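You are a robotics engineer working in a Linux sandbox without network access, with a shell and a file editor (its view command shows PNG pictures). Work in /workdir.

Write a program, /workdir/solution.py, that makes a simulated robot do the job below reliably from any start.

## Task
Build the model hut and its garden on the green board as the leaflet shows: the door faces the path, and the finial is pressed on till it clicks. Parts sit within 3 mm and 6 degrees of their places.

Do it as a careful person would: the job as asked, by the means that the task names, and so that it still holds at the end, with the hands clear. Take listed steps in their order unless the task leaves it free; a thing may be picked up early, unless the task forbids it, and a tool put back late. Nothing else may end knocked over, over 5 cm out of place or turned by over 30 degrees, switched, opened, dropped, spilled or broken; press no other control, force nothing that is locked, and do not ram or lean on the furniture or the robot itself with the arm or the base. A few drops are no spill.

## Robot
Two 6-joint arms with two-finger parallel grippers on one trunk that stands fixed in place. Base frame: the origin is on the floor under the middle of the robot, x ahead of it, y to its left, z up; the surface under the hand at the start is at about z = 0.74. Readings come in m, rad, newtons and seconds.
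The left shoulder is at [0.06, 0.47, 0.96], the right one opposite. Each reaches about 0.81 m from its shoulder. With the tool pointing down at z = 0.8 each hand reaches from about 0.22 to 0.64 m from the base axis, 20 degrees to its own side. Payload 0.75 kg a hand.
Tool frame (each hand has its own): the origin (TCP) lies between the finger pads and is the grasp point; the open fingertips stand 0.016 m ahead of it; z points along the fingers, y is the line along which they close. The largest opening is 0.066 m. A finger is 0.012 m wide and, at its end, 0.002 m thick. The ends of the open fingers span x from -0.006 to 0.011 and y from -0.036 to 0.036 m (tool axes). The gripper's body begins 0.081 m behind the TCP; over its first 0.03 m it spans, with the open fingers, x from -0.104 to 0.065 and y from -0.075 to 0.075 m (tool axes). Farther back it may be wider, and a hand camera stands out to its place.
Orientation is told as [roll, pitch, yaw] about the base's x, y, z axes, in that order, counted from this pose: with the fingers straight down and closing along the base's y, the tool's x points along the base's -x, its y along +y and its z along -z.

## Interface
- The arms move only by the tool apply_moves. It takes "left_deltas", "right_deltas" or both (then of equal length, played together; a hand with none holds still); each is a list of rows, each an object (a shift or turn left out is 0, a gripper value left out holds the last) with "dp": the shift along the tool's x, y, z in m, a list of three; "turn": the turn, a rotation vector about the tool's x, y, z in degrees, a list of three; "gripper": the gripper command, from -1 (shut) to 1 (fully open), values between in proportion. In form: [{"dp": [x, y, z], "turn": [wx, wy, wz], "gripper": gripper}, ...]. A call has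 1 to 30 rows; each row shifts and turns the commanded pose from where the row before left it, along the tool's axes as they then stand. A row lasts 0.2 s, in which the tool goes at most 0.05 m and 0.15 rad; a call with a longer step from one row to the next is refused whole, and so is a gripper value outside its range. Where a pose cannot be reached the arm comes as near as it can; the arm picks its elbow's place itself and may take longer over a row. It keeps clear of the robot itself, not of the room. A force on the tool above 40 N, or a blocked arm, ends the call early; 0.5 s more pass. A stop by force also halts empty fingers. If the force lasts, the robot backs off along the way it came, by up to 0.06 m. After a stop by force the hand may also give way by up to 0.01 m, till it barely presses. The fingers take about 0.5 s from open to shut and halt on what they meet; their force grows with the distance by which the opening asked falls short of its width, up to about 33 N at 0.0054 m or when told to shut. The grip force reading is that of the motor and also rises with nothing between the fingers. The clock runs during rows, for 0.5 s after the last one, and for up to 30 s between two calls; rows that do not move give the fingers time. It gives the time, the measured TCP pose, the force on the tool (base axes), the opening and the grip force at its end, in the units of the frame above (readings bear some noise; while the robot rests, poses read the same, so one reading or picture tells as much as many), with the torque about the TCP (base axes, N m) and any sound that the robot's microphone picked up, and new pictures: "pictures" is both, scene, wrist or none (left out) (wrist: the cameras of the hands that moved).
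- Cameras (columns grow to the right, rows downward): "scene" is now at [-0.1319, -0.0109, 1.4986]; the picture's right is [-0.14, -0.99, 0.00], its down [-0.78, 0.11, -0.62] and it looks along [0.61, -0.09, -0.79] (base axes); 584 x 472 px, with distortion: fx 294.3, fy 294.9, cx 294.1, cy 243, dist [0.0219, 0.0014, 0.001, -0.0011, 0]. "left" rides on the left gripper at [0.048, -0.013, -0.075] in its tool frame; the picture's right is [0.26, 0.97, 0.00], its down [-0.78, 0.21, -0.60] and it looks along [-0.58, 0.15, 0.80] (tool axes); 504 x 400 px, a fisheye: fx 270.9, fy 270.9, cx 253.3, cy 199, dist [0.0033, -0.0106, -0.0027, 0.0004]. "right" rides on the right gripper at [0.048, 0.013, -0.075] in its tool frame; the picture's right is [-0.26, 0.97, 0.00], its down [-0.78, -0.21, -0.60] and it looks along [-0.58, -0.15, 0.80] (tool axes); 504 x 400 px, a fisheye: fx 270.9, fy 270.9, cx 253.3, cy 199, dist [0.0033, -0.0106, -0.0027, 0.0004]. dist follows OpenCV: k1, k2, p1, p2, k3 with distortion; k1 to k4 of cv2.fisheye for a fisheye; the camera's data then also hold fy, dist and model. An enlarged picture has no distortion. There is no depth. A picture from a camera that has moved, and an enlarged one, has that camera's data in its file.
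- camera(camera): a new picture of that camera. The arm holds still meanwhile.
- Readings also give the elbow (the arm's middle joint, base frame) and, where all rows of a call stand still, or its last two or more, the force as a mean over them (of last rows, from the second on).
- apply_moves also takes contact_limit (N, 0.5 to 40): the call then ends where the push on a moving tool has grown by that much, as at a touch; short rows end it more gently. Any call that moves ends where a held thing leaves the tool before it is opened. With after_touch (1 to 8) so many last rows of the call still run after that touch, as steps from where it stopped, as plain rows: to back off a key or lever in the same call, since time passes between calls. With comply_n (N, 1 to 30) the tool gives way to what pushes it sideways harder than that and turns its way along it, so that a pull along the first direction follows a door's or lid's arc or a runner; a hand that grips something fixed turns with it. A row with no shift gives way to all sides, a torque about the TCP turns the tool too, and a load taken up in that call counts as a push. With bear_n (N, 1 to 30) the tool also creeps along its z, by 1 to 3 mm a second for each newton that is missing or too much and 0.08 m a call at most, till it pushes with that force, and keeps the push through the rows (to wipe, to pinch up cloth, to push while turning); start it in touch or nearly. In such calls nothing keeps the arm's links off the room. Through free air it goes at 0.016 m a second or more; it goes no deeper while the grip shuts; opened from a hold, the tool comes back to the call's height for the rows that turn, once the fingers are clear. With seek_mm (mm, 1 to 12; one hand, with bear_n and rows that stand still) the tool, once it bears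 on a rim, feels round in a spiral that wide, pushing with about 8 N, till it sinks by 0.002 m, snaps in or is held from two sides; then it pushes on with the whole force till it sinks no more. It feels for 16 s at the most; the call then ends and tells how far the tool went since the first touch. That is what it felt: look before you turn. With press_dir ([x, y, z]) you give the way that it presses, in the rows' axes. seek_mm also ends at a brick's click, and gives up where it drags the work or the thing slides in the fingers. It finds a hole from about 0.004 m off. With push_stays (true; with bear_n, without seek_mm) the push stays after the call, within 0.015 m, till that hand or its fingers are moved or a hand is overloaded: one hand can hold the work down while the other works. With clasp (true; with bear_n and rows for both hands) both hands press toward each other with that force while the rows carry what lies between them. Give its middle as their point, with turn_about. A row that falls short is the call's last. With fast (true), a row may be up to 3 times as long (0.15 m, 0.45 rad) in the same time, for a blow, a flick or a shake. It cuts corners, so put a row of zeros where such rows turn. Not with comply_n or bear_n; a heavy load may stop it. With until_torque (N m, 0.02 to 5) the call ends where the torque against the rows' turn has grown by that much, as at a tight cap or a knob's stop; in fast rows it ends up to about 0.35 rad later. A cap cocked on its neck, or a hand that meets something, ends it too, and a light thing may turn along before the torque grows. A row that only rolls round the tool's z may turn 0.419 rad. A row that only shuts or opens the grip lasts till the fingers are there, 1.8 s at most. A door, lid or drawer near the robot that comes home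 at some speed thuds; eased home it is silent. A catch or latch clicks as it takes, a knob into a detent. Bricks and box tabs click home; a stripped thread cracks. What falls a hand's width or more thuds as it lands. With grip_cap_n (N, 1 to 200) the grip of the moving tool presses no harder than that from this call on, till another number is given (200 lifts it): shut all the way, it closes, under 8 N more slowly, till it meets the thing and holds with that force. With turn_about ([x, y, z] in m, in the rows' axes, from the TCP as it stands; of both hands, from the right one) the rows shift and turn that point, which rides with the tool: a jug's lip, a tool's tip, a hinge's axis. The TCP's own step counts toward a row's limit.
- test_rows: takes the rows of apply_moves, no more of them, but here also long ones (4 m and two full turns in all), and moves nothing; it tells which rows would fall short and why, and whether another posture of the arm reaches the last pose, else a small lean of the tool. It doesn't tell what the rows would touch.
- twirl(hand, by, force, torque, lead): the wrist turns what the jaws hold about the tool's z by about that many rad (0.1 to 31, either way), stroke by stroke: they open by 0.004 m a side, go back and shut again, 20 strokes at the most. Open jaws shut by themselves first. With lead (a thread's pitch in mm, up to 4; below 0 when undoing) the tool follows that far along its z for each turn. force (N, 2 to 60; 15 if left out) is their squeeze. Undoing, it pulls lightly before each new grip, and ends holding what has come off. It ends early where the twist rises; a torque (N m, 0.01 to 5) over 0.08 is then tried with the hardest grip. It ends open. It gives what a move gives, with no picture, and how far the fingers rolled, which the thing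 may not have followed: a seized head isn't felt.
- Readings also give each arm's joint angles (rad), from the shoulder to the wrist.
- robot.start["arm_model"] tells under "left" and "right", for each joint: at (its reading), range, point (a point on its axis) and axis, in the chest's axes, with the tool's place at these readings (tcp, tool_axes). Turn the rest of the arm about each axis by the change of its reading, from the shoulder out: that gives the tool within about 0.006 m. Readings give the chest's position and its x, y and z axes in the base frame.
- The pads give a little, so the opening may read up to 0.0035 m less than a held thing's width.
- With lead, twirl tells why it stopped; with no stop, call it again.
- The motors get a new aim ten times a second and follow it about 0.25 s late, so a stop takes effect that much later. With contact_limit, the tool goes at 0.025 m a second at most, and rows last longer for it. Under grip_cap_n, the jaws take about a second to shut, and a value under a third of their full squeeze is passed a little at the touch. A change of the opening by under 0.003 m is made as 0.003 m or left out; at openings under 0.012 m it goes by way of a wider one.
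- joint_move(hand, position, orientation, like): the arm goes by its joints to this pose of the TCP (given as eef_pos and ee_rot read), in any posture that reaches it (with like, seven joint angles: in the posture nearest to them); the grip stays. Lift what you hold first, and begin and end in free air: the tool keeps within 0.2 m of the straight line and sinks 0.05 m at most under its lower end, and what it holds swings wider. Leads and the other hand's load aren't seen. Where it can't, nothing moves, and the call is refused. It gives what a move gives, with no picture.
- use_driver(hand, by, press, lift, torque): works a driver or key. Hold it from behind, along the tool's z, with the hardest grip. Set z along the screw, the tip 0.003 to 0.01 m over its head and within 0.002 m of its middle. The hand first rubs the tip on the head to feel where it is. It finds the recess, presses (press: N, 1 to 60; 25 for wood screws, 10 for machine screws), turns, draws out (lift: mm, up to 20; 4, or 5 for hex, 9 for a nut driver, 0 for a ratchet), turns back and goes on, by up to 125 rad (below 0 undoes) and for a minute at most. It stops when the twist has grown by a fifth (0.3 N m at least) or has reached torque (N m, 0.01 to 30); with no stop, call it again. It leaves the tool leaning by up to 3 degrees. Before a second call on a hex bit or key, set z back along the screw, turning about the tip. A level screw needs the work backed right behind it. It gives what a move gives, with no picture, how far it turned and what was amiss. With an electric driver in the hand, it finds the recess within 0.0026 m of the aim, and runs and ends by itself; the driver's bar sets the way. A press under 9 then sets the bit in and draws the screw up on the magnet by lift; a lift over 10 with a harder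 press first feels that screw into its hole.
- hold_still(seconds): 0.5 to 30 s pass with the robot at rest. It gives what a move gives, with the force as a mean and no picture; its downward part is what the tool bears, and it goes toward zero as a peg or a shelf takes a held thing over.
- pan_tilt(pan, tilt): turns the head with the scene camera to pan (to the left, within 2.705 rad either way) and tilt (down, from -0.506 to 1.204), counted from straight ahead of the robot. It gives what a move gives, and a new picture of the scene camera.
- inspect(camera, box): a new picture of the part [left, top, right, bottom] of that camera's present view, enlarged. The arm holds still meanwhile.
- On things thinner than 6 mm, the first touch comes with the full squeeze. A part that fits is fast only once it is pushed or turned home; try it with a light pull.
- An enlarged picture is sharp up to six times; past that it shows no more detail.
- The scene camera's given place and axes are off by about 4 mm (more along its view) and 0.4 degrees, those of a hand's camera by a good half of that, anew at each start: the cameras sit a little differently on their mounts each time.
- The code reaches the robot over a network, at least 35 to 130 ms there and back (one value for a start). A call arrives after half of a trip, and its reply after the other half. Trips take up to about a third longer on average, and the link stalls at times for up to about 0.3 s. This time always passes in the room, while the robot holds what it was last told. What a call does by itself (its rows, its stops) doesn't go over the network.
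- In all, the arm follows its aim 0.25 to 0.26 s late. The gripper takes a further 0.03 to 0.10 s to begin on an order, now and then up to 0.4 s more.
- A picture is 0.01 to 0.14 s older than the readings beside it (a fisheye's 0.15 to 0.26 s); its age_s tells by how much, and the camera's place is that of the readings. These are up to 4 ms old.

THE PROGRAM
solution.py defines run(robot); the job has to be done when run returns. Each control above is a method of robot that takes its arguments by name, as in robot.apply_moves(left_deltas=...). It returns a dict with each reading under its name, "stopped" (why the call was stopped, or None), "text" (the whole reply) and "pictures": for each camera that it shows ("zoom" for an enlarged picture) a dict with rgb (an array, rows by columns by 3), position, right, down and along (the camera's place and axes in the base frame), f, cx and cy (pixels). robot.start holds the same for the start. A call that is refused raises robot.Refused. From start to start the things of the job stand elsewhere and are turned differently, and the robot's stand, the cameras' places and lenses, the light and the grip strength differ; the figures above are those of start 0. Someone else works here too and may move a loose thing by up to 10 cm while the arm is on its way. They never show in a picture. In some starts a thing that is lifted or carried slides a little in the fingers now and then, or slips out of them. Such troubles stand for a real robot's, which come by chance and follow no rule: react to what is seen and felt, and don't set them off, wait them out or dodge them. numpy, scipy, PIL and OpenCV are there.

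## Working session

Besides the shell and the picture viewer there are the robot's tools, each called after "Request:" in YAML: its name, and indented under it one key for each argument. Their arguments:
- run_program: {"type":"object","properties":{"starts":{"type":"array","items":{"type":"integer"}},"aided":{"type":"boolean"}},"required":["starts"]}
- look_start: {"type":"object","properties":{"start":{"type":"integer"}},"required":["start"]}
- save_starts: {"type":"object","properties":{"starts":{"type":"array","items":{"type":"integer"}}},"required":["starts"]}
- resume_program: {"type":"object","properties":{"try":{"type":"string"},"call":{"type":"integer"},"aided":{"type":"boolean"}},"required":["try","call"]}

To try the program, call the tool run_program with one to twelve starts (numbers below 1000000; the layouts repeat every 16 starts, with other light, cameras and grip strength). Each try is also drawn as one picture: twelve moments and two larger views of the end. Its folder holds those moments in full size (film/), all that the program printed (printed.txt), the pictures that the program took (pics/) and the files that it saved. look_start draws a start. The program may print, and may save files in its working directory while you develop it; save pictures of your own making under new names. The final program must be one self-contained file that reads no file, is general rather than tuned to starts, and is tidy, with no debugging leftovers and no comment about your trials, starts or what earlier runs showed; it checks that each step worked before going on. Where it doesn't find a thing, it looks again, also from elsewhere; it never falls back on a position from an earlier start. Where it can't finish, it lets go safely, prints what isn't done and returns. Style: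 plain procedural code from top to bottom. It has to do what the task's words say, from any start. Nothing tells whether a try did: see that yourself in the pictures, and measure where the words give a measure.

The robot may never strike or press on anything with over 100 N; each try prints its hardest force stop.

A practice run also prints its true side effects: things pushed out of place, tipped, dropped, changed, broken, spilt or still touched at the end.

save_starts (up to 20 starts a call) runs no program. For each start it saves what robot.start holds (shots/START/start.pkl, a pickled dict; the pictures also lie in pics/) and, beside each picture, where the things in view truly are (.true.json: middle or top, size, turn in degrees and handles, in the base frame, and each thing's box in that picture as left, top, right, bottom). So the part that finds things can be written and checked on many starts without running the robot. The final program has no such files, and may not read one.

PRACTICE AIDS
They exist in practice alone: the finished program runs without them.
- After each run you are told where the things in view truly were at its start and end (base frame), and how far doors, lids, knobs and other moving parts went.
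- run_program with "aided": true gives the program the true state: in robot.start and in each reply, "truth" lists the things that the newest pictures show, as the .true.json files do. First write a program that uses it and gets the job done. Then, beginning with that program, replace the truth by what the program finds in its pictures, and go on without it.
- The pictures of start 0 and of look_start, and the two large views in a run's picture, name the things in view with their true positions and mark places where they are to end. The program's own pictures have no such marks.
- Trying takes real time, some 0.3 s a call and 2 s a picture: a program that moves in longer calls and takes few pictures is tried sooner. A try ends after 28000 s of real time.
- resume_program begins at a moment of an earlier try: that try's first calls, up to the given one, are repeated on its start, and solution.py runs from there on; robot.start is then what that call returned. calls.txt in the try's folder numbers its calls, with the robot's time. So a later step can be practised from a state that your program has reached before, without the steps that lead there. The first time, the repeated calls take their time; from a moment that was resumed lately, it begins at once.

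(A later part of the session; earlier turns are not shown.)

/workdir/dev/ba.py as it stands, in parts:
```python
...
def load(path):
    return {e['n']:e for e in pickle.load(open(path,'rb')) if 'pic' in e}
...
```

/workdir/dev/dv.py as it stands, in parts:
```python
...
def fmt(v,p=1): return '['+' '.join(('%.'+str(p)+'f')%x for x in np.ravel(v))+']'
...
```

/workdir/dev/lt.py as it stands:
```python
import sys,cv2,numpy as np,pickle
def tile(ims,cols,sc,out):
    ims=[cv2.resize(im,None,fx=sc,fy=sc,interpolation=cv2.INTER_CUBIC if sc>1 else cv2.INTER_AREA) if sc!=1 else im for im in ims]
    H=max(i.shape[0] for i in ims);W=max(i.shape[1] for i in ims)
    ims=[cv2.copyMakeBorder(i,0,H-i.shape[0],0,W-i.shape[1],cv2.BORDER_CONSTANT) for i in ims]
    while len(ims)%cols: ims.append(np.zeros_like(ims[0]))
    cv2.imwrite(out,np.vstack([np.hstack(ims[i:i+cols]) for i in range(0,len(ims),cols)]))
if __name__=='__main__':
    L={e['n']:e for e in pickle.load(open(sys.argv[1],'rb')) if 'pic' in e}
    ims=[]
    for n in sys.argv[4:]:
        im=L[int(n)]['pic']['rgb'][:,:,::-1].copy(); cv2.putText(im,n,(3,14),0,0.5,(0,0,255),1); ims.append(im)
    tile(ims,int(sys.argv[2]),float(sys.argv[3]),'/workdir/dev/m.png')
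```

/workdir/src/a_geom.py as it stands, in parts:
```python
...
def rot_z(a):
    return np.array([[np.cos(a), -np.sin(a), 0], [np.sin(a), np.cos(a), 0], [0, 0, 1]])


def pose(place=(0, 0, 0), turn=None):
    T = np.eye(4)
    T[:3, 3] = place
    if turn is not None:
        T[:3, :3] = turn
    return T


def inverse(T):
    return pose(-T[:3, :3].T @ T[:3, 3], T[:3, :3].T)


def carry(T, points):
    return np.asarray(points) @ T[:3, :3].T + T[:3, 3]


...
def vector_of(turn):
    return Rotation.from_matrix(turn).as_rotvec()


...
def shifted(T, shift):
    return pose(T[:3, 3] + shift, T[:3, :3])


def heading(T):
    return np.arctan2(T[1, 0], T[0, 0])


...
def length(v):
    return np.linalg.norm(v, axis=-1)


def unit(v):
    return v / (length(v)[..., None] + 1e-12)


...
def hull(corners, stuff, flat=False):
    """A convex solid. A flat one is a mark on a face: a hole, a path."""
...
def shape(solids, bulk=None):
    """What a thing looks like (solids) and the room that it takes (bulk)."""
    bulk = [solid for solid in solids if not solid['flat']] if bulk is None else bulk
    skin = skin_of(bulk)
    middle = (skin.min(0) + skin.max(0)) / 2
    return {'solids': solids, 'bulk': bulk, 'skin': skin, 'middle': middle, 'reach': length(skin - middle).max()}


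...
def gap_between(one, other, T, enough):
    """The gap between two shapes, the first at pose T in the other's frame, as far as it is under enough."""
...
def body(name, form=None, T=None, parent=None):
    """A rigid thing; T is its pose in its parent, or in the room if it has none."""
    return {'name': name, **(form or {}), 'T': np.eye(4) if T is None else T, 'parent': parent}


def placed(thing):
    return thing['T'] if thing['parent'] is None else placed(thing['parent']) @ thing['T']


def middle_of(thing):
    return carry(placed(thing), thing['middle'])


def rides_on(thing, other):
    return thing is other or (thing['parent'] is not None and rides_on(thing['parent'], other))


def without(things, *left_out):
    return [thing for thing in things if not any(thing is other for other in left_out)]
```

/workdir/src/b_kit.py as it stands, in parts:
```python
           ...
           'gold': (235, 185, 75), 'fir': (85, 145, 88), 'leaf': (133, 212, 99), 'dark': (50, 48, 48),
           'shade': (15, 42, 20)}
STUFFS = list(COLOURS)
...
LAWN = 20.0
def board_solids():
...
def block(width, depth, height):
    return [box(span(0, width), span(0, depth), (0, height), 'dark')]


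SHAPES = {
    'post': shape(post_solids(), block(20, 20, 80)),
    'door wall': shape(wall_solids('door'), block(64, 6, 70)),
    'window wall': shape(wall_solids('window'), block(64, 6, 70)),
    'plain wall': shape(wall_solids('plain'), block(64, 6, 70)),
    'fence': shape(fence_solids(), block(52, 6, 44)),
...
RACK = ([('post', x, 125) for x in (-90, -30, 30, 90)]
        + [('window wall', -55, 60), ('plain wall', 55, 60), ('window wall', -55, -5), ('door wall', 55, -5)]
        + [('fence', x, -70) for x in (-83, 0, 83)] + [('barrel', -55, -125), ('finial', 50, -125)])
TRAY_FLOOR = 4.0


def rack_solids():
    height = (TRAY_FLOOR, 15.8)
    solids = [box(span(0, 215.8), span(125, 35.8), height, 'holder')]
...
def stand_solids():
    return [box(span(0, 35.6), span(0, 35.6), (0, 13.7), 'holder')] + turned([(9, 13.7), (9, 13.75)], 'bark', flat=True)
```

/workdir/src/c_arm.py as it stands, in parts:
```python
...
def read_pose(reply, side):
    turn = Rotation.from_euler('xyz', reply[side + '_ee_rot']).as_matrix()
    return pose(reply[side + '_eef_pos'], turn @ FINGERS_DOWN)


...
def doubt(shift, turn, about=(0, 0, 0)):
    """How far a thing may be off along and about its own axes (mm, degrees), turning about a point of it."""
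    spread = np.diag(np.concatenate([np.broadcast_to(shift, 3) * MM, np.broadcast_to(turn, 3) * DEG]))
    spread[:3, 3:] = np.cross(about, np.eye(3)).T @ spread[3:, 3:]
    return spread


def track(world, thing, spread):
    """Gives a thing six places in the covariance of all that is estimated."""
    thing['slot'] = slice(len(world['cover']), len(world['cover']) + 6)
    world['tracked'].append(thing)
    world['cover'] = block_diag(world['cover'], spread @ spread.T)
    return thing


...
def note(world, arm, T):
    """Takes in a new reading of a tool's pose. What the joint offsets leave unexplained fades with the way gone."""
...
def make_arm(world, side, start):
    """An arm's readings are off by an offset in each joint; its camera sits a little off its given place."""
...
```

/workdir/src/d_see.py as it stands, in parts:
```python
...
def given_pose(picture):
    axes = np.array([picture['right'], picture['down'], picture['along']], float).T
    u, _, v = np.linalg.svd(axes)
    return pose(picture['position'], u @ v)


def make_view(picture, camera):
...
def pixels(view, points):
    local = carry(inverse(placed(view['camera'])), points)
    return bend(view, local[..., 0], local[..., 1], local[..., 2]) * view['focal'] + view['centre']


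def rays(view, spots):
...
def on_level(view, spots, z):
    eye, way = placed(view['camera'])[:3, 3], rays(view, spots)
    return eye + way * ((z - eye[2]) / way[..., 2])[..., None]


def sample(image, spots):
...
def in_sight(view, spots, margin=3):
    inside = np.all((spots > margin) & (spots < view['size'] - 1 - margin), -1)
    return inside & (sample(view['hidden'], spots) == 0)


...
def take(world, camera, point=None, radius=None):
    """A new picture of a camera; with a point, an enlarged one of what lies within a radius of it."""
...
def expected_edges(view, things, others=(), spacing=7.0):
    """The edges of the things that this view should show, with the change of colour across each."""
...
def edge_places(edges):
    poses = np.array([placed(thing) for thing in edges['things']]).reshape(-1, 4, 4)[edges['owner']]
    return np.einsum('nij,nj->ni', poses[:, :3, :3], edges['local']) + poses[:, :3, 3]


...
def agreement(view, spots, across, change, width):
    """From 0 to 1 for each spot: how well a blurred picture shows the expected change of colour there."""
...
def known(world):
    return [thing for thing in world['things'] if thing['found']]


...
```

Request:
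run_program:
  starts: [17,19,21,25,26,27,28,31]
  aided: true

```text
start 17: the program ran to its end; ended at 8 s after 6 calls; force stops 0; side effects: none; picture: runs/008_start17/film.png
truly, at the start (base frame, m): green garden board middle [0.452, 0.008, 0.75], turned -8.0 degrees; grooved corner post middle [0.52, 0.395, 0.784], turned -90.0 degrees; grooved corner post middle [0.52, 0.335, 0.784], turned -90.0 degrees; grooved corner post middle [0.52, 0.275, 0.784], turned -90.0 degrees; grooved corner post middle [0.52, 0.215, 0.784], turned -90.0 degrees; plain wall panel middle [0.455, 0.25, 0.779], turned -90.0 degrees; window wall panel middle [0.39, 0.36, 0.779], turned -90.0 degrees; window wall panel middle [0.455, 0.36, 0.779], turned -90.0 degrees; door wall panel middle [0.39, 0.25, 0.779], turned -90.0 degrees; large roof tier middle [0.485, -0.231, 0.765], turned -93.0 degrees; medium roof tier middle [0.32, -0.217, 0.761], turned -93.0 degrees; small roof tier middle [0.28, -0.352, 0.763], turned -93.0 degrees; tree trunk middle [0.523, -0.373, 0.791], turned -93.0 degrees; wide tree crown middle [0.39, -0.367, 0.756], turned -93.0 degrees; small tree crown middle [0.466, -0.37, 0.758], turned -93.0 degrees; rain barrel middle [0.27, 0.36, 0.765], turned -90.0 degrees
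truly, at the end (base frame, m): green garden board middle [0.452, 0.008, 0.75], turned -8.0 degrees; grooved corner post middle [0.52, 0.395, 0.784], turned -90.0 degrees; grooved corner post middle [0.52, 0.335, 0.784], turned -90.0 degrees; grooved corner post middle [0.52, 0.275, 0.784], turned -90.0 degrees; grooved corner post middle [0.52, 0.215, 0.784], turned -90.0 degrees; plain wall panel middle [0.455, 0.25, 0.779], turned -90.0 degrees; window wall panel middle [0.39, 0.36, 0.779], turned -90.0 degrees; window wall panel middle [0.455, 0.36, 0.779], turned -90.0 degrees; door wall panel middle [0.39, 0.25, 0.779], turned -90.0 degrees; large roof tier middle [0.485, -0.231, 0.765], turned -93.0 degrees; medium roof tier middle [0.32, -0.217, 0.761], turned -93.0 degrees; small roof tier middle [0.28, -0.352, 0.763], turned -93.0 degrees; tree trunk middle [0.523, -0.373, 0.791], turned -93.0 degrees; wide tree crown middle [0.39, -0.367, 0.756], turned -93.0 degrees; small tree crown middle [0.466, -0.37, 0.758], turned -93.0 degrees; rain barrel middle [0.27, 0.36, 0.765], turned -90.0 degrees

start 19: the program ran to its end; ended at 8 s after 6 calls; force stops 0; side effects: none; picture: runs/008_start19/film.png
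truly, at the start (base frame, m): green garden board middle [0.376, -0.059, 0.75], turned -87.0 degrees; grooved corner post middle [0.52, 0.345, 0.784], turned -90.0 degrees; grooved corner post middle [0.52, 0.285, 0.784], turned -90.0 degrees; grooved corner post middle [0.52, 0.225, 0.784], turned -90.0 degrees; grooved corner post middle [0.52, 0.165, 0.784], turned -90.0 degrees; plain wall panel middle [0.455, 0.2, 0.779], turned -90.0 degrees; window wall panel middle [0.39, 0.31, 0.779], turned -90.0 degrees; window wall panel middle [0.455, 0.31, 0.779], turned -90.0 degrees; door wall panel middle [0.39, 0.2, 0.779], turned -90.0 degrees; large roof tier middle [0.485, -0.3, 0.765], turned -90.0 degrees; medium roof tier middle [0.32, -0.295, 0.761], turned -90.0 degrees; small roof tier middle [0.287, -0.431, 0.763], turned -90.0 degrees; tree trunk middle [0.53, -0.44, 0.791], turned -90.0 degrees; wide tree crown middle [0.397, -0.441, 0.756], turned -90.0 degrees; small tree crown middle [0.473, -0.44, 0.758], turned -90.0 degrees; rain barrel middle [0.27, 0.31, 0.765], turned -90.0 degrees
truly, at the end (base frame, m): green garden board middle [0.376, -0.059, 0.75], turned -87.0 degrees; grooved corner post middle [0.52, 0.345, 0.784], turned -90.0 degrees; grooved corner post middle [0.52, 0.285, 0.784], turned -90.0 degrees; grooved corner post middle [0.52, 0.225, 0.784], turned -90.0 degrees; grooved corner post middle [0.52, 0.165, 0.784], turned -90.0 degrees; plain wall panel middle [0.455, 0.2, 0.779], turned -90.0 degrees; window wall panel middle [0.39, 0.31, 0.779], turned -90.0 degrees; window wall panel middle [0.455, 0.31, 0.779], turned -90.0 degrees; door wall panel middle [0.39, 0.2, 0.779], turned -90.0 degrees; large roof tier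 middle [0.485, -0.3, 0.765], turned -90.0 degrees; medium roof tier middle [0.32, -0.295, 0.761], turned -90.0 degrees; small roof tier middle [0.287, -0.431, 0.763], turned -90.0 degrees; tree trunk middle [0.53, -0.44, 0.791], turned -90.0 degrees; wide tree crown middle [0.397, -0.441, 0.756], turned -90.0 degrees; small tree crown middle [0.473, -0.44, 0.758], turned -90.0 degrees; rain barrel middle [0.27, 0.31, 0.765], turned -90.0 degrees

start 21: the program ran to its end; ended at 8 s after 6 calls; force stops 0; side effects: none; picture: runs/008_start21/film.png
truly, at the start (base frame, m): green garden board middle [0.44, 0.065, 0.75], turned -180.0 degrees; grooved corner post middle [0.52, 0.445, 0.784], turned -90.0 degrees; grooved corner post middle [0.52, 0.385, 0.784], turned -90.0 degrees; grooved corner post middle [0.52, 0.325, 0.784], turned -90.0 degrees; grooved corner post middle [0.52, 0.265, 0.784], turned -90.0 degrees; plain wall panel middle [0.455, 0.3, 0.779], turned -90.0 degrees; window wall panel middle [0.39, 0.41, 0.779], turned -90.0 degrees; window wall panel middle [0.455, 0.41, 0.779], turned -90.0 degrees; door wall panel middle [0.39, 0.3, 0.779], turned -90.0 degrees; large roof tier middle [0.51, -0.216, 0.765], turned -98.0 degrees; medium roof tier middle [0.347, -0.187, 0.761], turned -98.0 degrees; small roof tier middle [0.295, -0.317, 0.763], turned -98.0 degrees; tree trunk middle [0.534, -0.361, 0.791], turned -98.0 degrees; wide tree crown middle [0.403, -0.343, 0.756], turned -98.0 degrees; small tree crown middle [0.478, -0.353, 0.758], turned -98.0 degrees; rain barrel middle [0.27, 0.41, 0.765], turned -90.0 degrees
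truly, at the end (base frame, m): green garden board middle [0.44, 0.065, 0.75], turned -180.0 degrees; grooved corner post middle [0.52, 0.445, 0.784], turned -90.0 degrees; grooved corner post middle [0.52, 0.385, 0.784], turned -90.0 degrees; grooved corner post middle [0.52, 0.325, 0.784], turned -90.0 degrees; grooved corner post middle [0.52, 0.265, 0.784], turned -90.0 degrees; plain wall panel middle [0.455, 0.3, 0.779], turned -90.0 degrees; window wall panel middle [0.39, 0.41, 0.779], turned -90.0 degrees; window wall panel middle [0.455, 0.41, 0.779], turned -90.0 degrees; door wall panel middle [0.39, 0.3, 0.779], turned -90.0 degrees; large roof tier middle [0.51, -0.216, 0.765], turned -98.0 degrees; medium roof tier middle [0.347, -0.187, 0.761], turned -98.0 degrees; small roof tier middle [0.295, -0.317, 0.763], turned -98.0 degrees; tree trunk middle [0.534, -0.361, 0.791], turned -98.0 degrees; wide tree crown middle [0.403, -0.343, 0.756], turned -98.0 degrees; small tree crown middle [0.478, -0.353, 0.758], turned -98.0 degrees; rain barrel middle [0.27, 0.41, 0.765], turned -90.0 degrees

start 25: the program ran to its end; ended at 8 s after 6 calls; force stops 0; side effects: none; picture: runs/008_start25/film.png
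truly, at the start (base frame, m): green garden board middle [0.423, -0.109, 0.75], turned -15.0 degrees; grooved corner post middle [0.52, 0.295, 0.784], turned -90.0 degrees; grooved corner post middle [0.52, 0.235, 0.784], turned -90.0 degrees; grooved corner post middle [0.52, 0.175, 0.784], turned -90.0 degrees; grooved corner post middle [0.52, 0.115, 0.784], turned -90.0 degrees; plain wall panel middle [0.455, 0.15, 0.779], turned -90.0 degrees; window wall panel middle [0.39, 0.26, 0.779], turned -90.0 degrees; window wall panel middle [0.455, 0.26, 0.779], turned -90.0 degrees; door wall panel middle [0.39, 0.15, 0.779], turned -90.0 degrees; large roof tier middle [0.479, -0.353, 0.765], turned -80.0 degrees; medium roof tier middle [0.316, -0.377, 0.761], turned -80.0 degrees; small roof tier middle [0.307, -0.516, 0.763], turned -80.0 degrees; tree trunk middle [0.548, -0.482, 0.791], turned -80.0 degrees; wide tree crown middle [0.417, -0.507, 0.756], turned -80.0 degrees; small tree crown middle [0.492, -0.492, 0.758], turned -80.0 degrees; rain barrel middle [0.27, 0.26, 0.765], turned -90.0 degrees
truly, at the end (base frame, m): green garden board middle [0.423, -0.109, 0.75], turned -15.0 degrees; grooved corner post middle [0.52, 0.295, 0.784], turned -90.0 degrees; grooved corner post middle [0.52, 0.235, 0.784], turned -90.0 degrees; grooved corner post middle [0.52, 0.175, 0.784], turned -90.0 degrees; grooved corner post middle [0.52, 0.115, 0.784], turned -90.0 degrees; plain wall panel middle [0.455, 0.15, 0.779], turned -90.0 degrees; window wall panel middle [0.39, 0.26, 0.779], turned -90.0 degrees; window wall panel middle [0.455, 0.26, 0.779], turned -90.0 degrees; door wall panel middle [0.39, 0.15, 0.779], turned -90.0 degrees; large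 roof tier middle [0.479, -0.353, 0.765], turned -80.0 degrees; medium roof tier middle [0.316, -0.377, 0.761], turned -80.0 degrees; small roof tier middle [0.307, -0.516, 0.763], turned -80.0 degrees; tree trunk middle [0.548, -0.482, 0.791], turned -80.0 degrees; wide tree crown middle [0.417, -0.507, 0.756], turned -80.0 degrees; small tree crown middle [0.492, -0.492, 0.758], turned -80.0 degrees; rain barrel middle [0.27, 0.26, 0.765], turned -90.0 degrees

start 26: the program ran to its end; ended at 8 s after 6 calls; force stops 0; side effects: none; picture: runs/008_start26/film.png
truly, at the start (base frame, m): green garden board middle [0.484, 0.0, 0.75], turned 26.0 degrees; grooved corner post middle [0.57, 0.395, 0.784], turned -90.0 degrees; grooved corner post middle [0.57, 0.335, 0.784], turned -90.0 degrees; grooved corner post middle [0.57, 0.275, 0.784], turned -90.0 degrees; grooved corner post middle [0.57, 0.215, 0.784], turned -90.0 degrees; plain wall panel middle [0.505, 0.25, 0.779], turned -90.0 degrees; window wall panel middle [0.44, 0.36, 0.779], turned -90.0 degrees; window wall panel middle [0.505, 0.36, 0.779], turned -90.0 degrees; door wall panel middle [0.44, 0.25, 0.779], turned -90.0 degrees; large roof tier middle [0.533, -0.247, 0.765], turned -87.0 degrees; medium roof tier middle [0.368, -0.25, 0.761], turned -87.0 degrees; small roof tier middle [0.341, -0.387, 0.763], turned -87.0 degrees; tree trunk middle [0.584, -0.385, 0.791], turned -87.0 degrees; wide tree crown middle [0.452, -0.392, 0.756], turned -87.0 degrees; small tree crown middle [0.527, -0.388, 0.758], turned -87.0 degrees; rain barrel middle [0.32, 0.36, 0.765], turned -90.0 degrees
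truly, at the end (base frame, m): green garden board middle [0.484, 0.0, 0.75], turned 26.0 degrees; grooved corner post middle [0.57, 0.395, 0.784], turned -90.0 degrees; grooved corner post middle [0.57, 0.335, 0.784], turned -90.0 degrees; grooved corner post middle [0.57, 0.275, 0.784], turned -90.0 degrees; grooved corner post middle [0.57, 0.215, 0.784], turned -90.0 degrees; plain wall panel middle [0.505, 0.25, 0.779], turned -90.0 degrees; window wall panel middle [0.44, 0.36, 0.779], turned -90.0 degrees; window wall panel middle [0.505, 0.36, 0.779], turned -90.0 degrees; door wall panel middle [0.44, 0.25, 0.779], turned -90.0 degrees; large roof tier middle [0.533, -0.247, 0.765], turned -87.0 degrees; medium roof tier middle [0.368, -0.25, 0.761], turned -87.0 degrees; small roof tier middle [0.341, -0.387, 0.763], turned -87.0 degrees; tree trunk middle [0.584, -0.385, 0.791], turned -87.0 degrees; wide tree crown middle [0.452, -0.392, 0.756], turned -87.0 degrees; small tree crown middle [0.527, -0.388, 0.758], turned -87.0 degrees; rain barrel middle [0.32, 0.36, 0.765], turned -90.0 degrees

start 27: the program ran to its end; ended at 8 s after 6 calls; force stops 0; side effects: none; picture: runs/008_start27/film.png
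truly, at the start (base frame, m): green garden board middle [0.412, 0.04, 0.75], turned 161.0 degrees; grooved corner post middle [0.52, 0.445, 0.784], turned -90.0 degrees; grooved corner post middle [0.52, 0.385, 0.784], turned -90.0 degrees; grooved corner post middle [0.52, 0.325, 0.784], turned -90.0 degrees; grooved corner post middle [0.52, 0.265, 0.784], turned -90.0 degrees; plain wall panel middle [0.455, 0.3, 0.779], turned -90.0 degrees; window wall panel middle [0.39, 0.41, 0.779], turned -90.0 degrees; window wall panel middle [0.455, 0.41, 0.779], turned -90.0 degrees; door wall panel middle [0.39, 0.3, 0.779], turned -90.0 degrees; large roof tier middle [0.49, -0.212, 0.765], turned -86.0 degrees; medium roof tier middle [0.325, -0.22, 0.761], turned -86.0 degrees; small roof tier middle [0.303, -0.358, 0.763], turned -86.0 degrees; tree trunk middle [0.546, -0.348, 0.791], turned -86.0 degrees; wide tree crown middle [0.413, -0.36, 0.756], turned -86.0 degrees; small tree crown middle [0.489, -0.353, 0.758], turned -86.0 degrees; rain barrel middle [0.27, 0.41, 0.765], turned -90.0 degrees
truly, at the end (base frame, m): green garden board middle [0.412, 0.04, 0.75], turned 161.0 degrees; grooved corner post middle [0.52, 0.445, 0.784], turned -90.0 degrees; grooved corner post middle [0.52, 0.385, 0.784], turned -90.0 degrees; grooved corner post middle [0.52, 0.325, 0.784], turned -90.0 degrees; grooved corner post middle [0.52, 0.265, 0.784], turned -90.0 degrees; plain wall panel middle [0.455, 0.3, 0.779], turned -90.0 degrees; window wall panel middle [0.39, 0.41, 0.779], turned -90.0 degrees; window wall panel middle [0.455, 0.41, 0.779], turned -90.0 degrees; door wall panel middle [0.39, 0.3, 0.779], turned -90.0 degrees; large roof tier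 middle [0.49, -0.212, 0.765], turned -86.0 degrees; medium roof tier middle [0.325, -0.22, 0.761], turned -86.0 degrees; small roof tier middle [0.303, -0.358, 0.763], turned -86.0 degrees; tree trunk middle [0.546, -0.348, 0.791], turned -86.0 degrees; wide tree crown middle [0.413, -0.36, 0.756], turned -86.0 degrees; small tree crown middle [0.489, -0.353, 0.758], turned -86.0 degrees; rain barrel middle [0.27, 0.41, 0.765], turned -90.0 degrees

start 28: the program ran to its end; ended at 7 s after 6 calls; force stops 0; side effects: none; picture: runs/008_start28/film.png
truly, at the start (base frame, m): green garden board middle [0.511, 0.103, 0.75], turned -83.0 degrees; grooved corner post middle [0.57, 0.495, 0.784], turned -90.0 degrees; grooved corner post middle [0.57, 0.435, 0.784], turned -90.0 degrees; grooved corner post middle [0.57, 0.375, 0.784], turned -90.0 degrees; grooved corner post middle [0.57, 0.315, 0.784], turned -90.0 degrees; plain wall panel middle [0.505, 0.35, 0.779], turned -90.0 degrees; window wall panel middle [0.44, 0.46, 0.779], turned -90.0 degrees; window wall panel middle [0.505, 0.46, 0.779], turned -90.0 degrees; door wall panel middle [0.44, 0.35, 0.779], turned -90.0 degrees; large roof tier middle [0.528, -0.147, 0.765], turned -89.0 degrees; medium roof tier middle [0.363, -0.145, 0.761], turned -89.0 degrees; small roof tier middle [0.332, -0.282, 0.763], turned -89.0 degrees; tree trunk middle [0.576, -0.286, 0.791], turned -89.0 degrees; wide tree crown middle [0.443, -0.289, 0.756], turned -89.0 degrees; small tree crown middle [0.519, -0.287, 0.758], turned -89.0 degrees; rain barrel middle [0.32, 0.46, 0.765], turned -90.0 degrees
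truly, at the end (base frame, m): green garden board middle [0.511, 0.103, 0.75], turned -83.0 degrees; grooved corner post middle [0.57, 0.495, 0.784], turned -90.0 degrees; grooved corner post middle [0.57, 0.435, 0.784], turned -90.0 degrees; grooved corner post middle [0.57, 0.375, 0.784], turned -90.0 degrees; grooved corner post middle [0.57, 0.315, 0.784], turned -90.0 degrees; plain wall panel middle [0.505, 0.35, 0.779], turned -90.0 degrees; window wall panel middle [0.44, 0.46, 0.779], turned -90.0 degrees; window wall panel middle [0.505, 0.46, 0.779], turned -90.0 degrees; door wall panel middle [0.44, 0.35, 0.779], turned -90.0 degrees; large roof tier middle [0.528, -0.147, 0.765], turned -89.0 degrees; medium roof tier middle [0.363, -0.145, 0.761], turned -89.0 degrees; small roof tier middle [0.332, -0.282, 0.763], turned -89.0 degrees; tree trunk middle [0.576, -0.286, 0.791], turned -89.0 degrees; wide tree crown middle [0.443, -0.289, 0.756], turned -89.0 degrees; small tree crown middle [0.519, -0.287, 0.758], turned -89.0 degrees; rain barrel middle [0.32, 0.46, 0.765], turned -90.0 degrees

start 31: the program ran to its end; ended at 7 s after 6 calls; force stops 0; side effects: none; picture: runs/008_start31/film.png
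truly, at the start (base frame, m): green garden board middle [0.521, 0.098, 0.75], turned 11.0 degrees; grooved corner post middle [0.62, 0.495, 0.784], turned -90.0 degrees; grooved corner post middle [0.62, 0.435, 0.784], turned -90.0 degrees; grooved corner post middle [0.62, 0.375, 0.784], turned -90.0 degrees; grooved corner post middle [0.62, 0.315, 0.784], turned -90.0 degrees; plain wall panel middle [0.555, 0.35, 0.779], turned -90.0 degrees; window wall panel middle [0.49, 0.46, 0.779], turned -90.0 degrees; window wall panel middle [0.555, 0.46, 0.779], turned -90.0 degrees; door wall panel middle [0.49, 0.35, 0.779], turned -90.0 degrees; large roof tier middle [0.595, -0.156, 0.765], turned -93.0 degrees; medium roof tier middle [0.431, -0.141, 0.761], turned -93.0 degrees; small roof tier middle [0.39, -0.275, 0.763], turned -93.0 degrees; tree trunk middle [0.632, -0.298, 0.791], turned -93.0 degrees; wide tree crown middle [0.499, -0.292, 0.756], turned -93.0 degrees; small tree crown middle [0.575, -0.295, 0.758], turned -93.0 degrees; rain barrel middle [0.37, 0.46, 0.765], turned -90.0 degrees
truly, at the end (base frame, m): green garden board middle [0.521, 0.098, 0.75], turned 11.0 degrees; grooved corner post middle [0.62, 0.495, 0.784], turned -90.0 degrees; grooved corner post middle [0.62, 0.435, 0.784], turned -90.0 degrees; grooved corner post middle [0.62, 0.375, 0.784], turned -90.0 degrees; grooved corner post middle [0.62, 0.315, 0.784], turned -90.0 degrees; plain wall panel middle [0.555, 0.35, 0.779], turned -90.0 degrees; window wall panel middle [0.49, 0.46, 0.779], turned -90.0 degrees; window wall panel middle [0.555, 0.46, 0.779], turned -90.0 degrees; door wall panel middle [0.49, 0.35, 0.779], turned -90.0 degrees; large roof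 tier middle [0.595, -0.156, 0.765], turned -93.0 degrees; medium roof tier middle [0.431, -0.141, 0.761], turned -93.0 degrees; small roof tier middle [0.39, -0.275, 0.763], turned -93.0 degrees; tree trunk middle [0.632, -0.298, 0.791], turned -93.0 degrees; wide tree crown middle [0.499, -0.292, 0.756], turned -93.0 degrees; small tree crown middle [0.575, -0.295, 0.758], turned -93.0 degrees; rain barrel middle [0.37, 0.46, 0.765], turned -90.0 degrees
```

```bash
cd /workdir; python3 - <<'EOF'
import pickle,sys
sys.path.insert(0,'dev')
from lt import tile
ims=[]
for s in (17,21,25,26,28,31):
    L=pickle.load(open(f'runs/008_start{s}/log.pkl','rb'))
    ims.append(L[0]['pic']['rgb'][60:400,:,::-1].copy())
    print(s,L[0]['pic']['position'],L[0]['pic']['f'],[e['pic']['rgb'].shape for e in L],L[0]['r']['chest position'],L[0]['r']['chest axes'])
tile(ims,3,1.05,'dev/m.png')
EOF
```

```text
Traceback (most recent call last):
  File "<stdin>", line 7, in <module>
KeyError: 'pic'
```

View /workdir/dev/m.png

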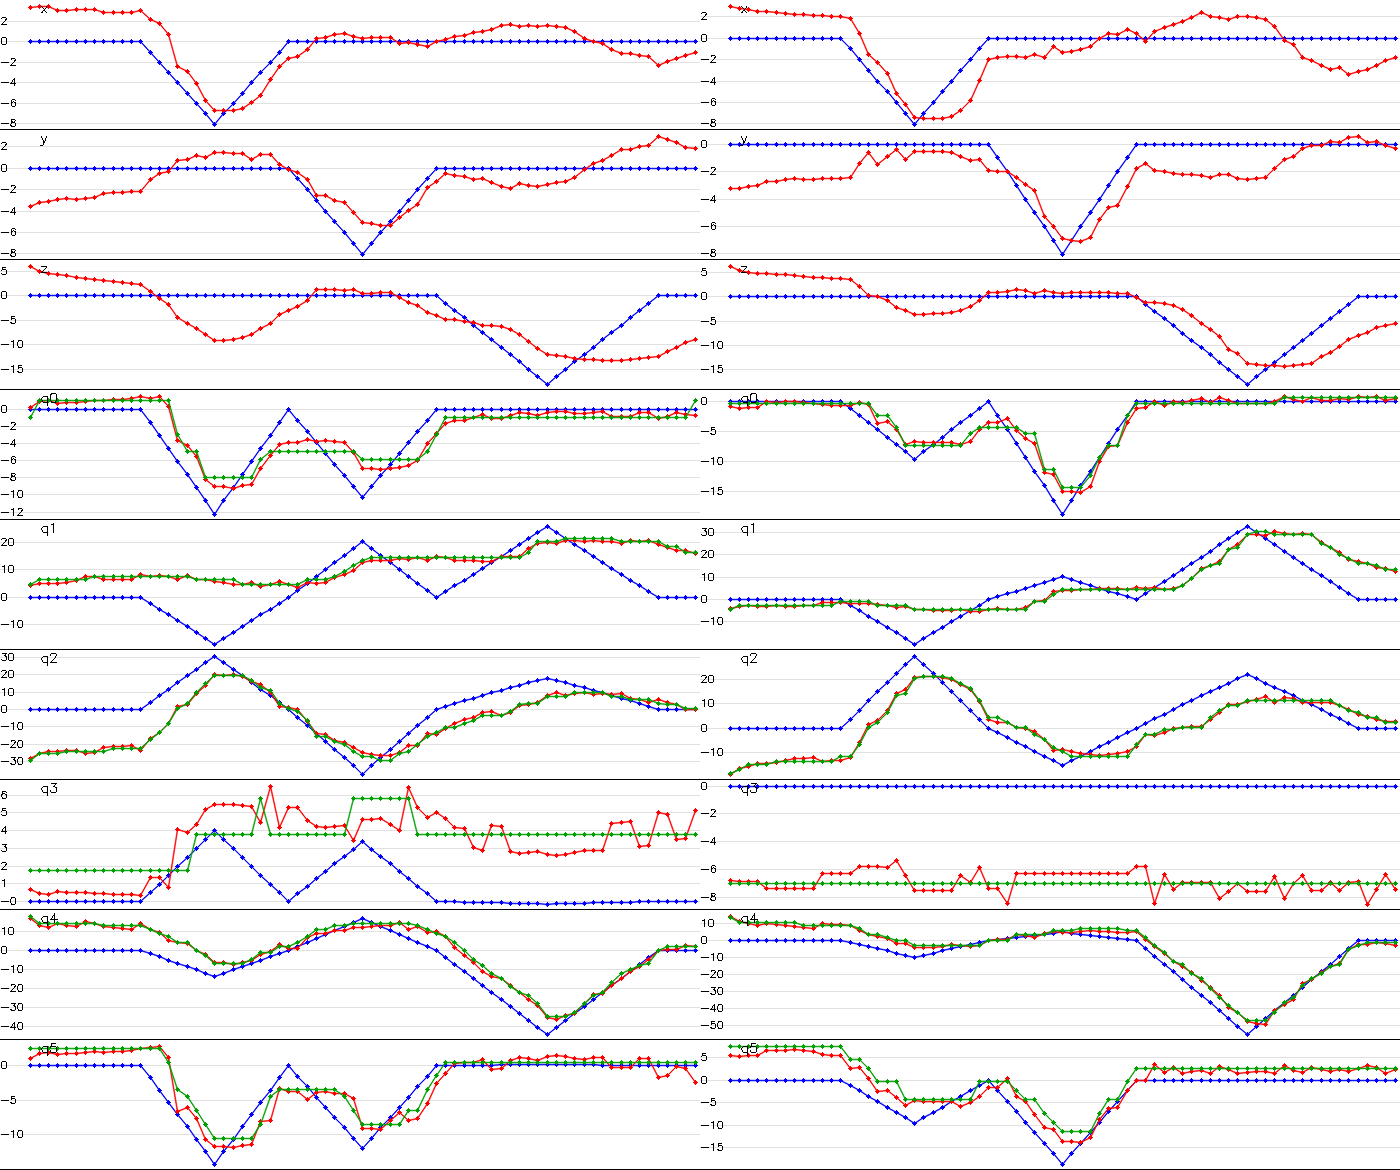

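```bash
cd /workdir; rm dev/m.png; python3 - <<'EOF'
import pickle,sys
sys.path.insert(0,'dev')
from lt import tile
ims=[]
for s in (17,21,25,26,28,31):
    L=[e for e in pickle.load(open(f'runs/008_start{s}/log.pkl','rb')) if 'pic' in e]
    ims.append(L[0]['pic']['rgb'][60:400,:,::-1].copy())
    print(s,L[0]['pic']['position'],L[0]['pic']['f'],[e['pic']['rgb'].shape[:2] for e in L],L[0]['r']['chest position'])
tile(ims,3,1.05,'dev/m.png')
EOF
```

```text
17 [-1.3070e-01 -1.0000e-04  1.4991e+00] 232.0 [(472, 584), (475, 584), (475, 584), (475, 584)] [0.0002, -0.0, 0.96]
21 [-1.308e-01 -1.000e-04  1.499e+00] 236.3 [(472, 584), (475, 584), (475, 584), (475, 584)] [0.0001, 0.0001, 0.9601]
25 [-1.307e-01 -2.000e-04  1.499e+00] 232.4 [(472, 584), (475, 584), (475, 584), (475, 584)] [0.0001, 0.0002, 0.9601]
26 [-0.1308  0.      1.4991] 248.2 [(472, 584), (475, 584), (475, 584), (475, 584)] [-0.0001, -0.0002, 0.96]
28 [-1.3080e-01  1.0000e-04  1.4989e+00] 248.2 [(472, 584), (475, 584), (475, 584), (475, 584)] [0.0, -0.0001, 0.9599]
31 [-1.307e-01  1.000e-04  1.499e+00] 232.7 [(472, 584), (475, 584), (475, 584), (475, 584)] [-0.0001, 0.0001, 0.96]
```

View /workdir/dev/m.png

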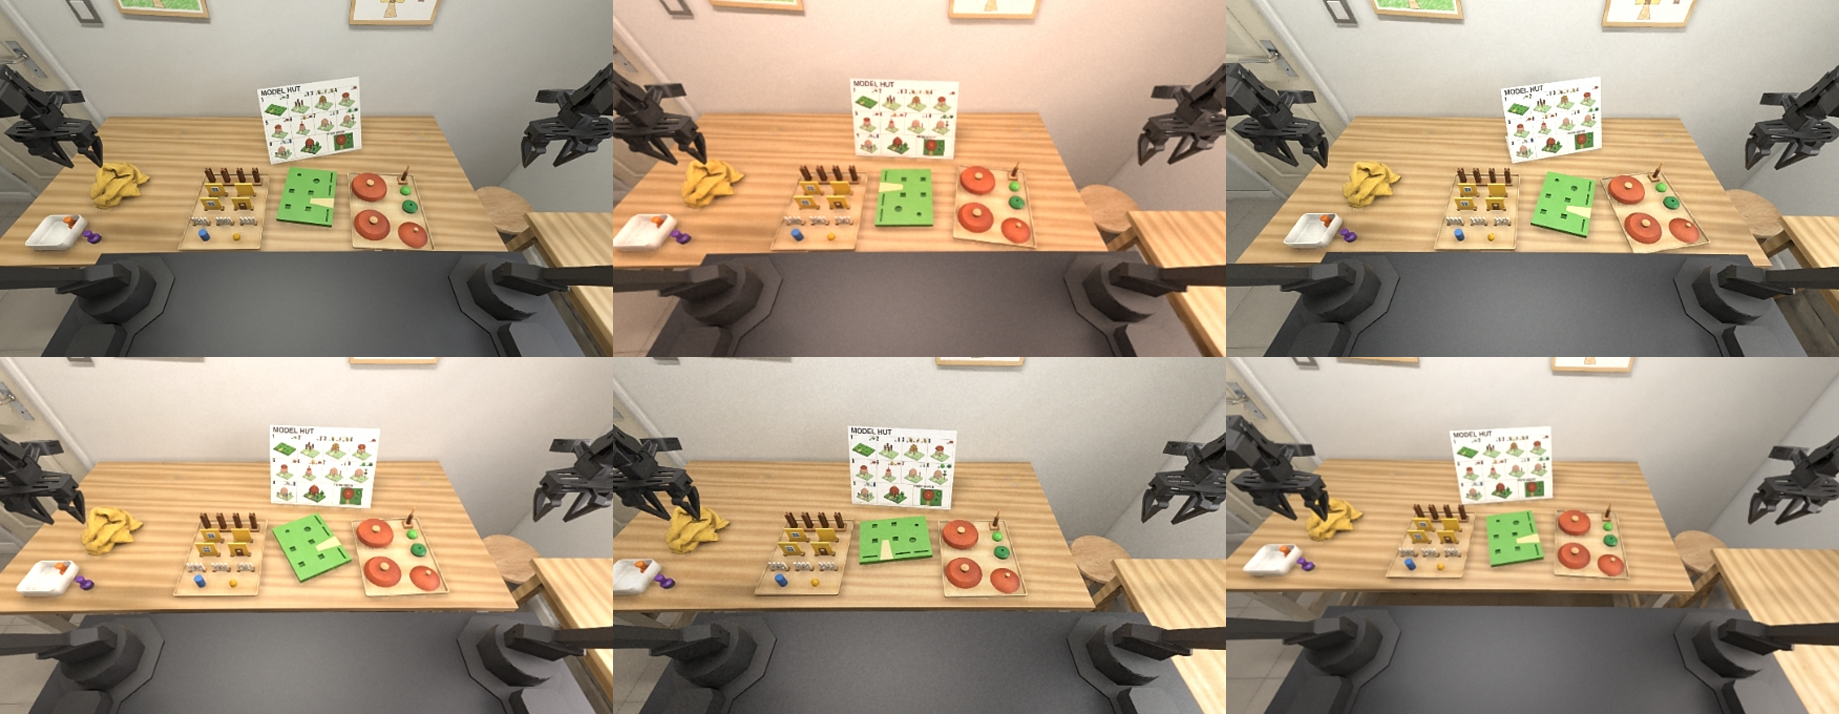

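```bash
cd /workdir; python3 - <<'EOF'
exec(open('/workdir/dev/dv.py').read())
from scipy.optimize import least_squares
L=[e for e in pickle.load(open(f'runs/008_start28/log.pkl','rb')) if 'pic' in e]
v=make_view(L[0]['pic'],body('c',T=given_pose(L[0]['pic'])))
C=np.array([(223.8,125.7),(327.6,130.5),(228.6,201),(321.9,203.8)])
def pts(x):
    w,h,t=x[3:]
    return carry(pose((x[0],x[1],0.743),rot_z(x[2])),[(s*w/2,k*h*np.sin(t),k*h*np.cos(t)) for k in(1,0) for s in(-1,1)])
r=least_squares(lambda x:(pixels(v,pts(x))-C).ravel(),[0.7,0.1,-1.57,0.4,0.3,0.5]); print(r.x*1000,r.fun,r.x[5]/DEG)
for nm,P in (('rack',[(761,553),(853,521),(837,594),(755,594),(783,514)]),('tray',[(940,520),(1005,522),(1027,597),(944,595)])):
    p=(np.array(P)-(613,357))/1.05+(0,60); print(nm,on_level(v,p,0.748)[:,:2].round(3).tolist())
print(on_level(v,(np.array([(900,608)])-(613,357))/1.05+(0,60),0.74))
EOF
```

```text
[  696.18    85.58 -1631.88   417.18   299.02   537.66] [-0.05  0.65 -0.12 -0.65  0.06 -0.63  0.13  0.63] 30.805910904499076
rack [[0.445, 0.579], [0.606, 0.276], [0.278, 0.274], [0.28, 0.534], [0.644, 0.566]]
tray [[0.612, -0.072], [0.601, -0.332], [0.268, -0.336], [0.275, -0.071]]
[[0.23 0.07 0.74]]
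```

```bash
cd /workdir; cat >> src/b_kit.py <<'EOF'


def leaflet_solids():
    """The leaflet leans back on its stand; its x runs along its foot."""
    return [hull([(x, y, z) for x in (-210, 210) for y, z in ((0, 2), (150, 258), (150, 0))], 'paper')]
EOF
sed -i "s/'shade': (15, 42, 20)}/'shade': (15, 42, 20), 'paper': (250, 255, 255)}/" src/b_kit.py
cat > src/e_find.py <<'EOF'


# ---------------------------------------------------------------- finding things

RESTING = doubt((0.2, 0.2, 0.1), (0.05, 0.05, 0.1))
WORK_MIDDLE = np.array([0.45, 0.0, TABLE_Z])


def add_thing(world, name, form, parent=None, T=None, spread=RESTING):
    thing = track(world, body(name, form, T, parent), spread)
    thing.update(found=False, share=0.0, count=0)
    world['things'].append(thing)
    return thing


def make_world(robot):
    world = {'robot': robot, 'cover': np.zeros((0, 0)), 'tracked': [], 'things': [], 'sounds': ''}
    world['arms'] = [make_arm(world, side, robot.start) for side in SIDES]
    world['head'] = track(world, body('scene'), doubt((3, 3, 6), 0.4))
    world['board'] = add_thing(world, 'board', shape(board_solids(), block(260, 200, LAWN)))
    world['leaflet'] = add_thing(world, 'leaflet', shape(leaflet_solids()))
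    world['rack'] = add_thing(world, 'rack', shape(rack_solids()))
    world['stand'] = add_thing(world, 'stand', shape(stand_solids()))
    snug = doubt((0.4, 0.4, 0.1), 0.4)
    world['parts'] = [add_thing(world, name, SHAPES[name], world['rack'], pose(np.array([x, y, TRAY_FLOOR]) * MM), snug)
                      for name, x, y in RACK]
    world['parts'].append(add_thing(world, 'trunk', SHAPES['trunk'], world['stand'], spread=snug))
    world['parts'] += [add_thing(world, name, SHAPES[name]) for name in LOOSE]
    return world


def family(world, thing):
    return [other for other in world['things'] if rides_on(other, thing)]


def set_found(world, thing, found):
    for other in family(world, thing):
        other['found'] = found


def turns_of(thing, z):
    """The ways in which a thing may stand on a surface at height z."""
    period = SYMMETRY.get(thing['name'], 2 * np.pi)
    count = max(1, int(np.ceil(period * min(thing['reach'], 0.1) / 0.013)))
    return [pose((0, 0, z), rot_z(period * k / count)) for k in range(count)]


def scan(world, view, thing, stances, centre, radius):
    """Slides a thing over a disc of the table in each stance; gives its likeliest poses, the best first."""
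    pixel = length(centre - placed(view['camera'])[:3, 3]) / view['focal'][0]
    step = max(1.8 * pixel, min(thing['reach'], 0.15) / 14)
    grid = np.mgrid[-radius:radius:step, -radius:radius:step, 0:1].reshape(3, -1).T
    grid = grid[length(grid) < radius] + centre * (1, 1, 0)
    grid = grid[np.all(np.abs(pixels(view, grid + centre * UP) / view['size'] - 0.5) < 0.5, -1)]
    seen_at = on_level(view, view['centre'], TABLE_Z) * (1, 1, 0)
    clear = {**view, 'hidden': 0 * view['hidden']}
    guesses = []
    for stance in stances:
        thing['parent'], thing['T'] = None, shifted(stance, seen_at)
        edges = expected_edges(clear, family(world, thing), spacing=4.0)
        order = np.random.default_rng(1).permutation(np.flatnonzero(edges['coloured']))
        points, places = edge_places(edges) - seen_at, grid
        for count, finer in ((24, 3), (120, 1)):
            pick = order[:count]
            if len(pick) < 6 or len(places) == 0:
                break
            spots = pixels(view, places[:, None] + points[pick])
            width = max(1.5, step / pixel * finer / 3)
            score = agreement(view, spots, edges['across'][pick], edges['change'][pick], width).mean(1)
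            best = np.argsort(-score)[:40]
            if finer == 1:
                guesses += [(score[k], shifted(stance, places[k])) for k in best]
            places = (places[best, None] + np.mgrid[-1:2, -1:2, 0:1].reshape(3, -1).T * step / finer).reshape(-1, 3)
    poses, others = [], without(known(world), *family(world, thing))
    for _, T in sorted(guesses, key=lambda guess: -guess[0])[:400]:
        new = all(length((T - other)[:3, 3]) > 3 * step or length(vector_of(T[:3, :3].T @ other[:3, :3])) > 0.6 for other in poses)
        if new and len(poses) < 4 and all(gap_between(thing, other, inverse(placed(other)) @ T, 0) > -8 * MM for other in others):
            poses.append(T)
    return poses


def scene_view(world, thing, extra=0.02):
    return take(world, world['head'], middle_of(thing), thing['reach'] + extra)


def find(world, views, thing, stances, centre, radius, least=0.55):
    """Seeks a thing in pictures of the scene camera, and confirms it in an enlarged one."""
    set_found(world, thing, False)
    guesses = [scan(world, view, thing, stances, centre, radius) for view in views]
    for T in [poses[rank] for rank in range(4) for poses in guesses if rank < len(poses)]:
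        put(world, thing, None, T, doubt((4, 4, 0.2), (0.05, 0.05, 3)))
        if fit(world, [scene_view(world, thing)], known(world) + family(world, thing), [thing], least):
            set_found(world, thing, True)
            return True
    return False


def aim_head(world, pan, tilt):
    picture = world['robot'].pan_tilt(pan=pan, tilt=tilt)['pictures']['scene']
    head = world['head']
    put(world, head, None, given_pose(picture), doubt((3, 3, 6), 0.4))
    head.update(given=given_pose(picture), whole=make_view(picture, head))


def survey(world):
    """Finds the board, the leaflet and all parts with the scene camera."""
    aim_head(world, 0.0, 0.9)
    view = take(world, world['head'], WORK_MIDDLE, 0.62)
    floor = TABLE_Z + TRAY_FLOOR * MM
    wanted = [(world['board'], TABLE_Z), (world['rack'], TABLE_Z), (world['stand'], floor)]
    for thing, z in wanted + [(part, floor) for part in world['parts'] if part['parent'] is None]:
        find(world, [view], thing, turns_of(thing, z), WORK_MIDDLE, 0.65)
    facing = [pose((0, 0, TABLE_Z), rot_z(a * DEG)) for a in range(-120, -59, 4)]
    find(world, [view], world['leaflet'], facing, WORK_MIDDLE + (0.25, 0, 0), 0.35, 0.2)
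EOF
python3 - <<'EOF'
s=open('/workdir/src/b_kit.py').read()
s=s.replace("TRAY_FLOOR = 4.0\n","""TRAY_FLOOR = 4.0
LOOSE = ['large roof', 'medium roof', 'small roof', 'wide crown', 'small crown']
ROUND = LOOSE + ['trunk', 'barrel', 'finial']
SYMMETRY = {'post': np.pi / 2, 'stand': np.pi / 2, 'plain wall': np.pi, 'fence': np.pi, **{name: 0.0 for name in ROUND}}
""")
open('/workdir/src/b_kit.py','w').write(s)
EOF
cat >> dev/dv.py <<'EOF'
class Fake:
    """serves crops of saved pictures as zooms"""
    def __init__(s,start,pics): s.start=start; s.pics=pics
    def pan_tilt(s,**k): return {'pictures':{'scene':s.pics[0]}}
    def inspect(s,camera,box):
        w=make_view(s.pics[0],body('c',T=given_pose(s.pics[0]))); b=np.array(box,float); c=(b[:2]+b[2:])/2
        al=rays(w,c); ri=unit(np.cross(placed(w['camera'])[:3,1],al)); f=w['focal'][0]*500/(b[2]-b[0])
        pic={'rgb':np.zeros((475,584,3)),'f':f,'cx':291.5,'cy':237,'position':s.pics[0]['position'],'along':al,'right':ri,'down':np.cross(al,ri)}
        v=make_view(pic,body('c',T=given_pose(pic))); P=pic['position']+rays(v,np.mgrid[:584,:475].T.astype(float))
        im=sample(w['rgb'],pixels(w,P))
        for p in s.pics[1:]:
            z=make_view(p,body('c',T=given_pose(p))); px=pixels(z,P); m=in_sight(z,px); a=sample(z['rgb'],px)
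            if m.sum()>100: im[m]=a[m]*(im[m].mean(0)/a[m].mean(0))
        pic['rgb']=np.clip(im,0,255); return {'pictures':{'zoom':pic}}
EOF
cat > dev/t10.py <<'EOF'
exec(open('/workdir/dev/dv.py').read())
for s in map(int,sys.argv[1:]):
    L=[e for e in pickle.load(open(f'/workdir/runs/008_start{s}/log.pkl','rb')) if 'pic' in e]
    st=L[0]['start']; world=make_world(Fake(st,[e['pic'] for e in L]))
    for arm in world['arms']: note(world,arm,read_pose(L[0]['r'],arm['name']))
    t=time.time(); survey(world); t=time.time()-t
    tr=st['truth']; tr=tr['things'] if isinstance(tr,dict) else tr
    out=[]
    for th in world['things']:
        if th['parent'] is world['rack'] and th is not world['parts'][0]: continue
        d=min(length(np.array(x['centre'][:2])-placed(th)[:2,3]) for x in tr)
        out.append('%s %d %.0f'%(th['name'][:7],th['found'],d*1e3) if th['name'] not in('rack','leaflet','board') else '%s %d %s %.0f'%(th['name'],th['found'],fmt(placed(th)[:2,3],3),heading(placed(th))/DEG))
    print(s,'%.0fs'%t,' | '.join(out))
EOF
export OMP_NUM_THREADS=1 OPENBLAS_NUM_THREADS=1; python3 dev/t10.py 17 19 21 25 & python3 dev/t10.py 26 27 28 31; wait
```

```text
Traceback (most recent call last):
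  File "/workdir/dev/t10.py", line 6, in <module>
    t=time.time(); survey(world); t=time.time()-t
                   ~~~~~~^^^^^^^
  File "/workdir/src/e_find.py", line 112, in survey
    find(world, [view], thing, turns_of(thing, z), WORK_MIDDLE, 0.65)
    ~~~~^^^^^^^^^^^^^^^^^^^^^^^^^^^^^^^^^^^^^^^^^^^^^^^^^^^^^^^^^^^^^
  File "/workdir/src/e_find.py", line 89, in find
    guesses = [scan(world, view, thing, stances, centre, radius) for view in views]
               ~~~~^^^^^^^^^^^^^^^^^^^^^^^^^^^^^^^^^^^^^^^^^^^^^
  File "/workdir/src/e_find.py", line 69, in scan
    score = agreement(view, spots, edges['across'][pick], edges['change'][pick], width).mean(1)
            ~~~~~~~~~^^^^^^^^^^^^^^^^^^^^^^^^^^^^^^^^^^^^^^^^^^^^^^^^^^^^^^^^^^^^^^^^^^
  File "/workdir/src/d_see.py", line 315, in agreement
    found = sample(view['blurred'][width], spots + across * width) - sample(view['blurred'][width], spots - across * width)
            ~~~~~~^^^^^^^^^^^^^^^^^^^^^^^^^^^^^^^^^^^^^^^^^^^^^^^^
  File "/workdir/src/d_see.py", line 67, in sample
    found = cv2.remap(image, grid, None, cv2.INTER_LINEAR, borderMode=cv2.BORDER_REPLICATE)
cv2.error: OpenCV(4.12.0) /io/opencv/modules/imgproc/src/imgwarp.cpp:1713: error: (-215:Assertion failed) dst.cols < SHRT_MAX && dst.rows < SHRT_MAX && src.cols < SHRT_MAX && src.rows < SHRT_MAX in function 'remap'

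Traceback (most recent call last):
  File "/workdir/dev/t10.py", line 6, in <module>
    t=time.time(); survey(world); t=time.time()-t
                   ~~~~~~^^^^^^^
  File "/workdir/src/e_find.py", line 112, in survey
    find(world, [view], thing, turns_of(thing, z), WORK_MIDDLE, 0.65)
    ~~~~^^^^^^^^^^^^^^^^^^^^^^^^^^^^^^^^^^^^^^^^^^^^^^^^^^^^^^^^^^^^^
  File "/workdir/src/e_find.py", line 89, in find
    guesses = [scan(world, view, thing, stances, centre, radius) for view in views]
               ~~~~^^^^^^^^^^^^^^^^^^^^^^^^^^^^^^^^^^^^^^^^^^^^^
  File "/workdir/src/e_find.py", line 69, in scan
    score = agreement(view, spots, edges['across'][pick], edges['change'][pick], width).mean(1)
            ~~~~~~~~~^^^^^^^^^^^^^^^^^^^^^^^^^^^^^^^^^^^^^^^^^^^^^^^^^^^^^^^^^^^^^^^^^^
  File "/workdir/src/d_see.py", line 315, in agreement
    found = sample(view['blurred'][width], spots + across * width) - sample(view['blurred'][width], spots - across * width)
            ~~~~~~^^^^^^^^^^^^^^^^^^^^^^^^^^^^^^^^^^^^^^^^^^^^^^^^
  File "/workdir/src/d_see.py", line 67, in sample
    found = cv2.remap(image, grid, None, cv2.INTER_LINEAR, borderMode=cv2.BORDER_REPLICATE)
cv2.error: OpenCV(4.12.0) /io/opencv/modules/imgproc/src/imgwarp.cpp:1713: error: (-215:Assertion failed) dst.cols < SHRT_MAX && dst.rows < SHRT_MAX && src.cols < SHRT_MAX && src.rows < SHRT_MAX in function 'remap'
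```

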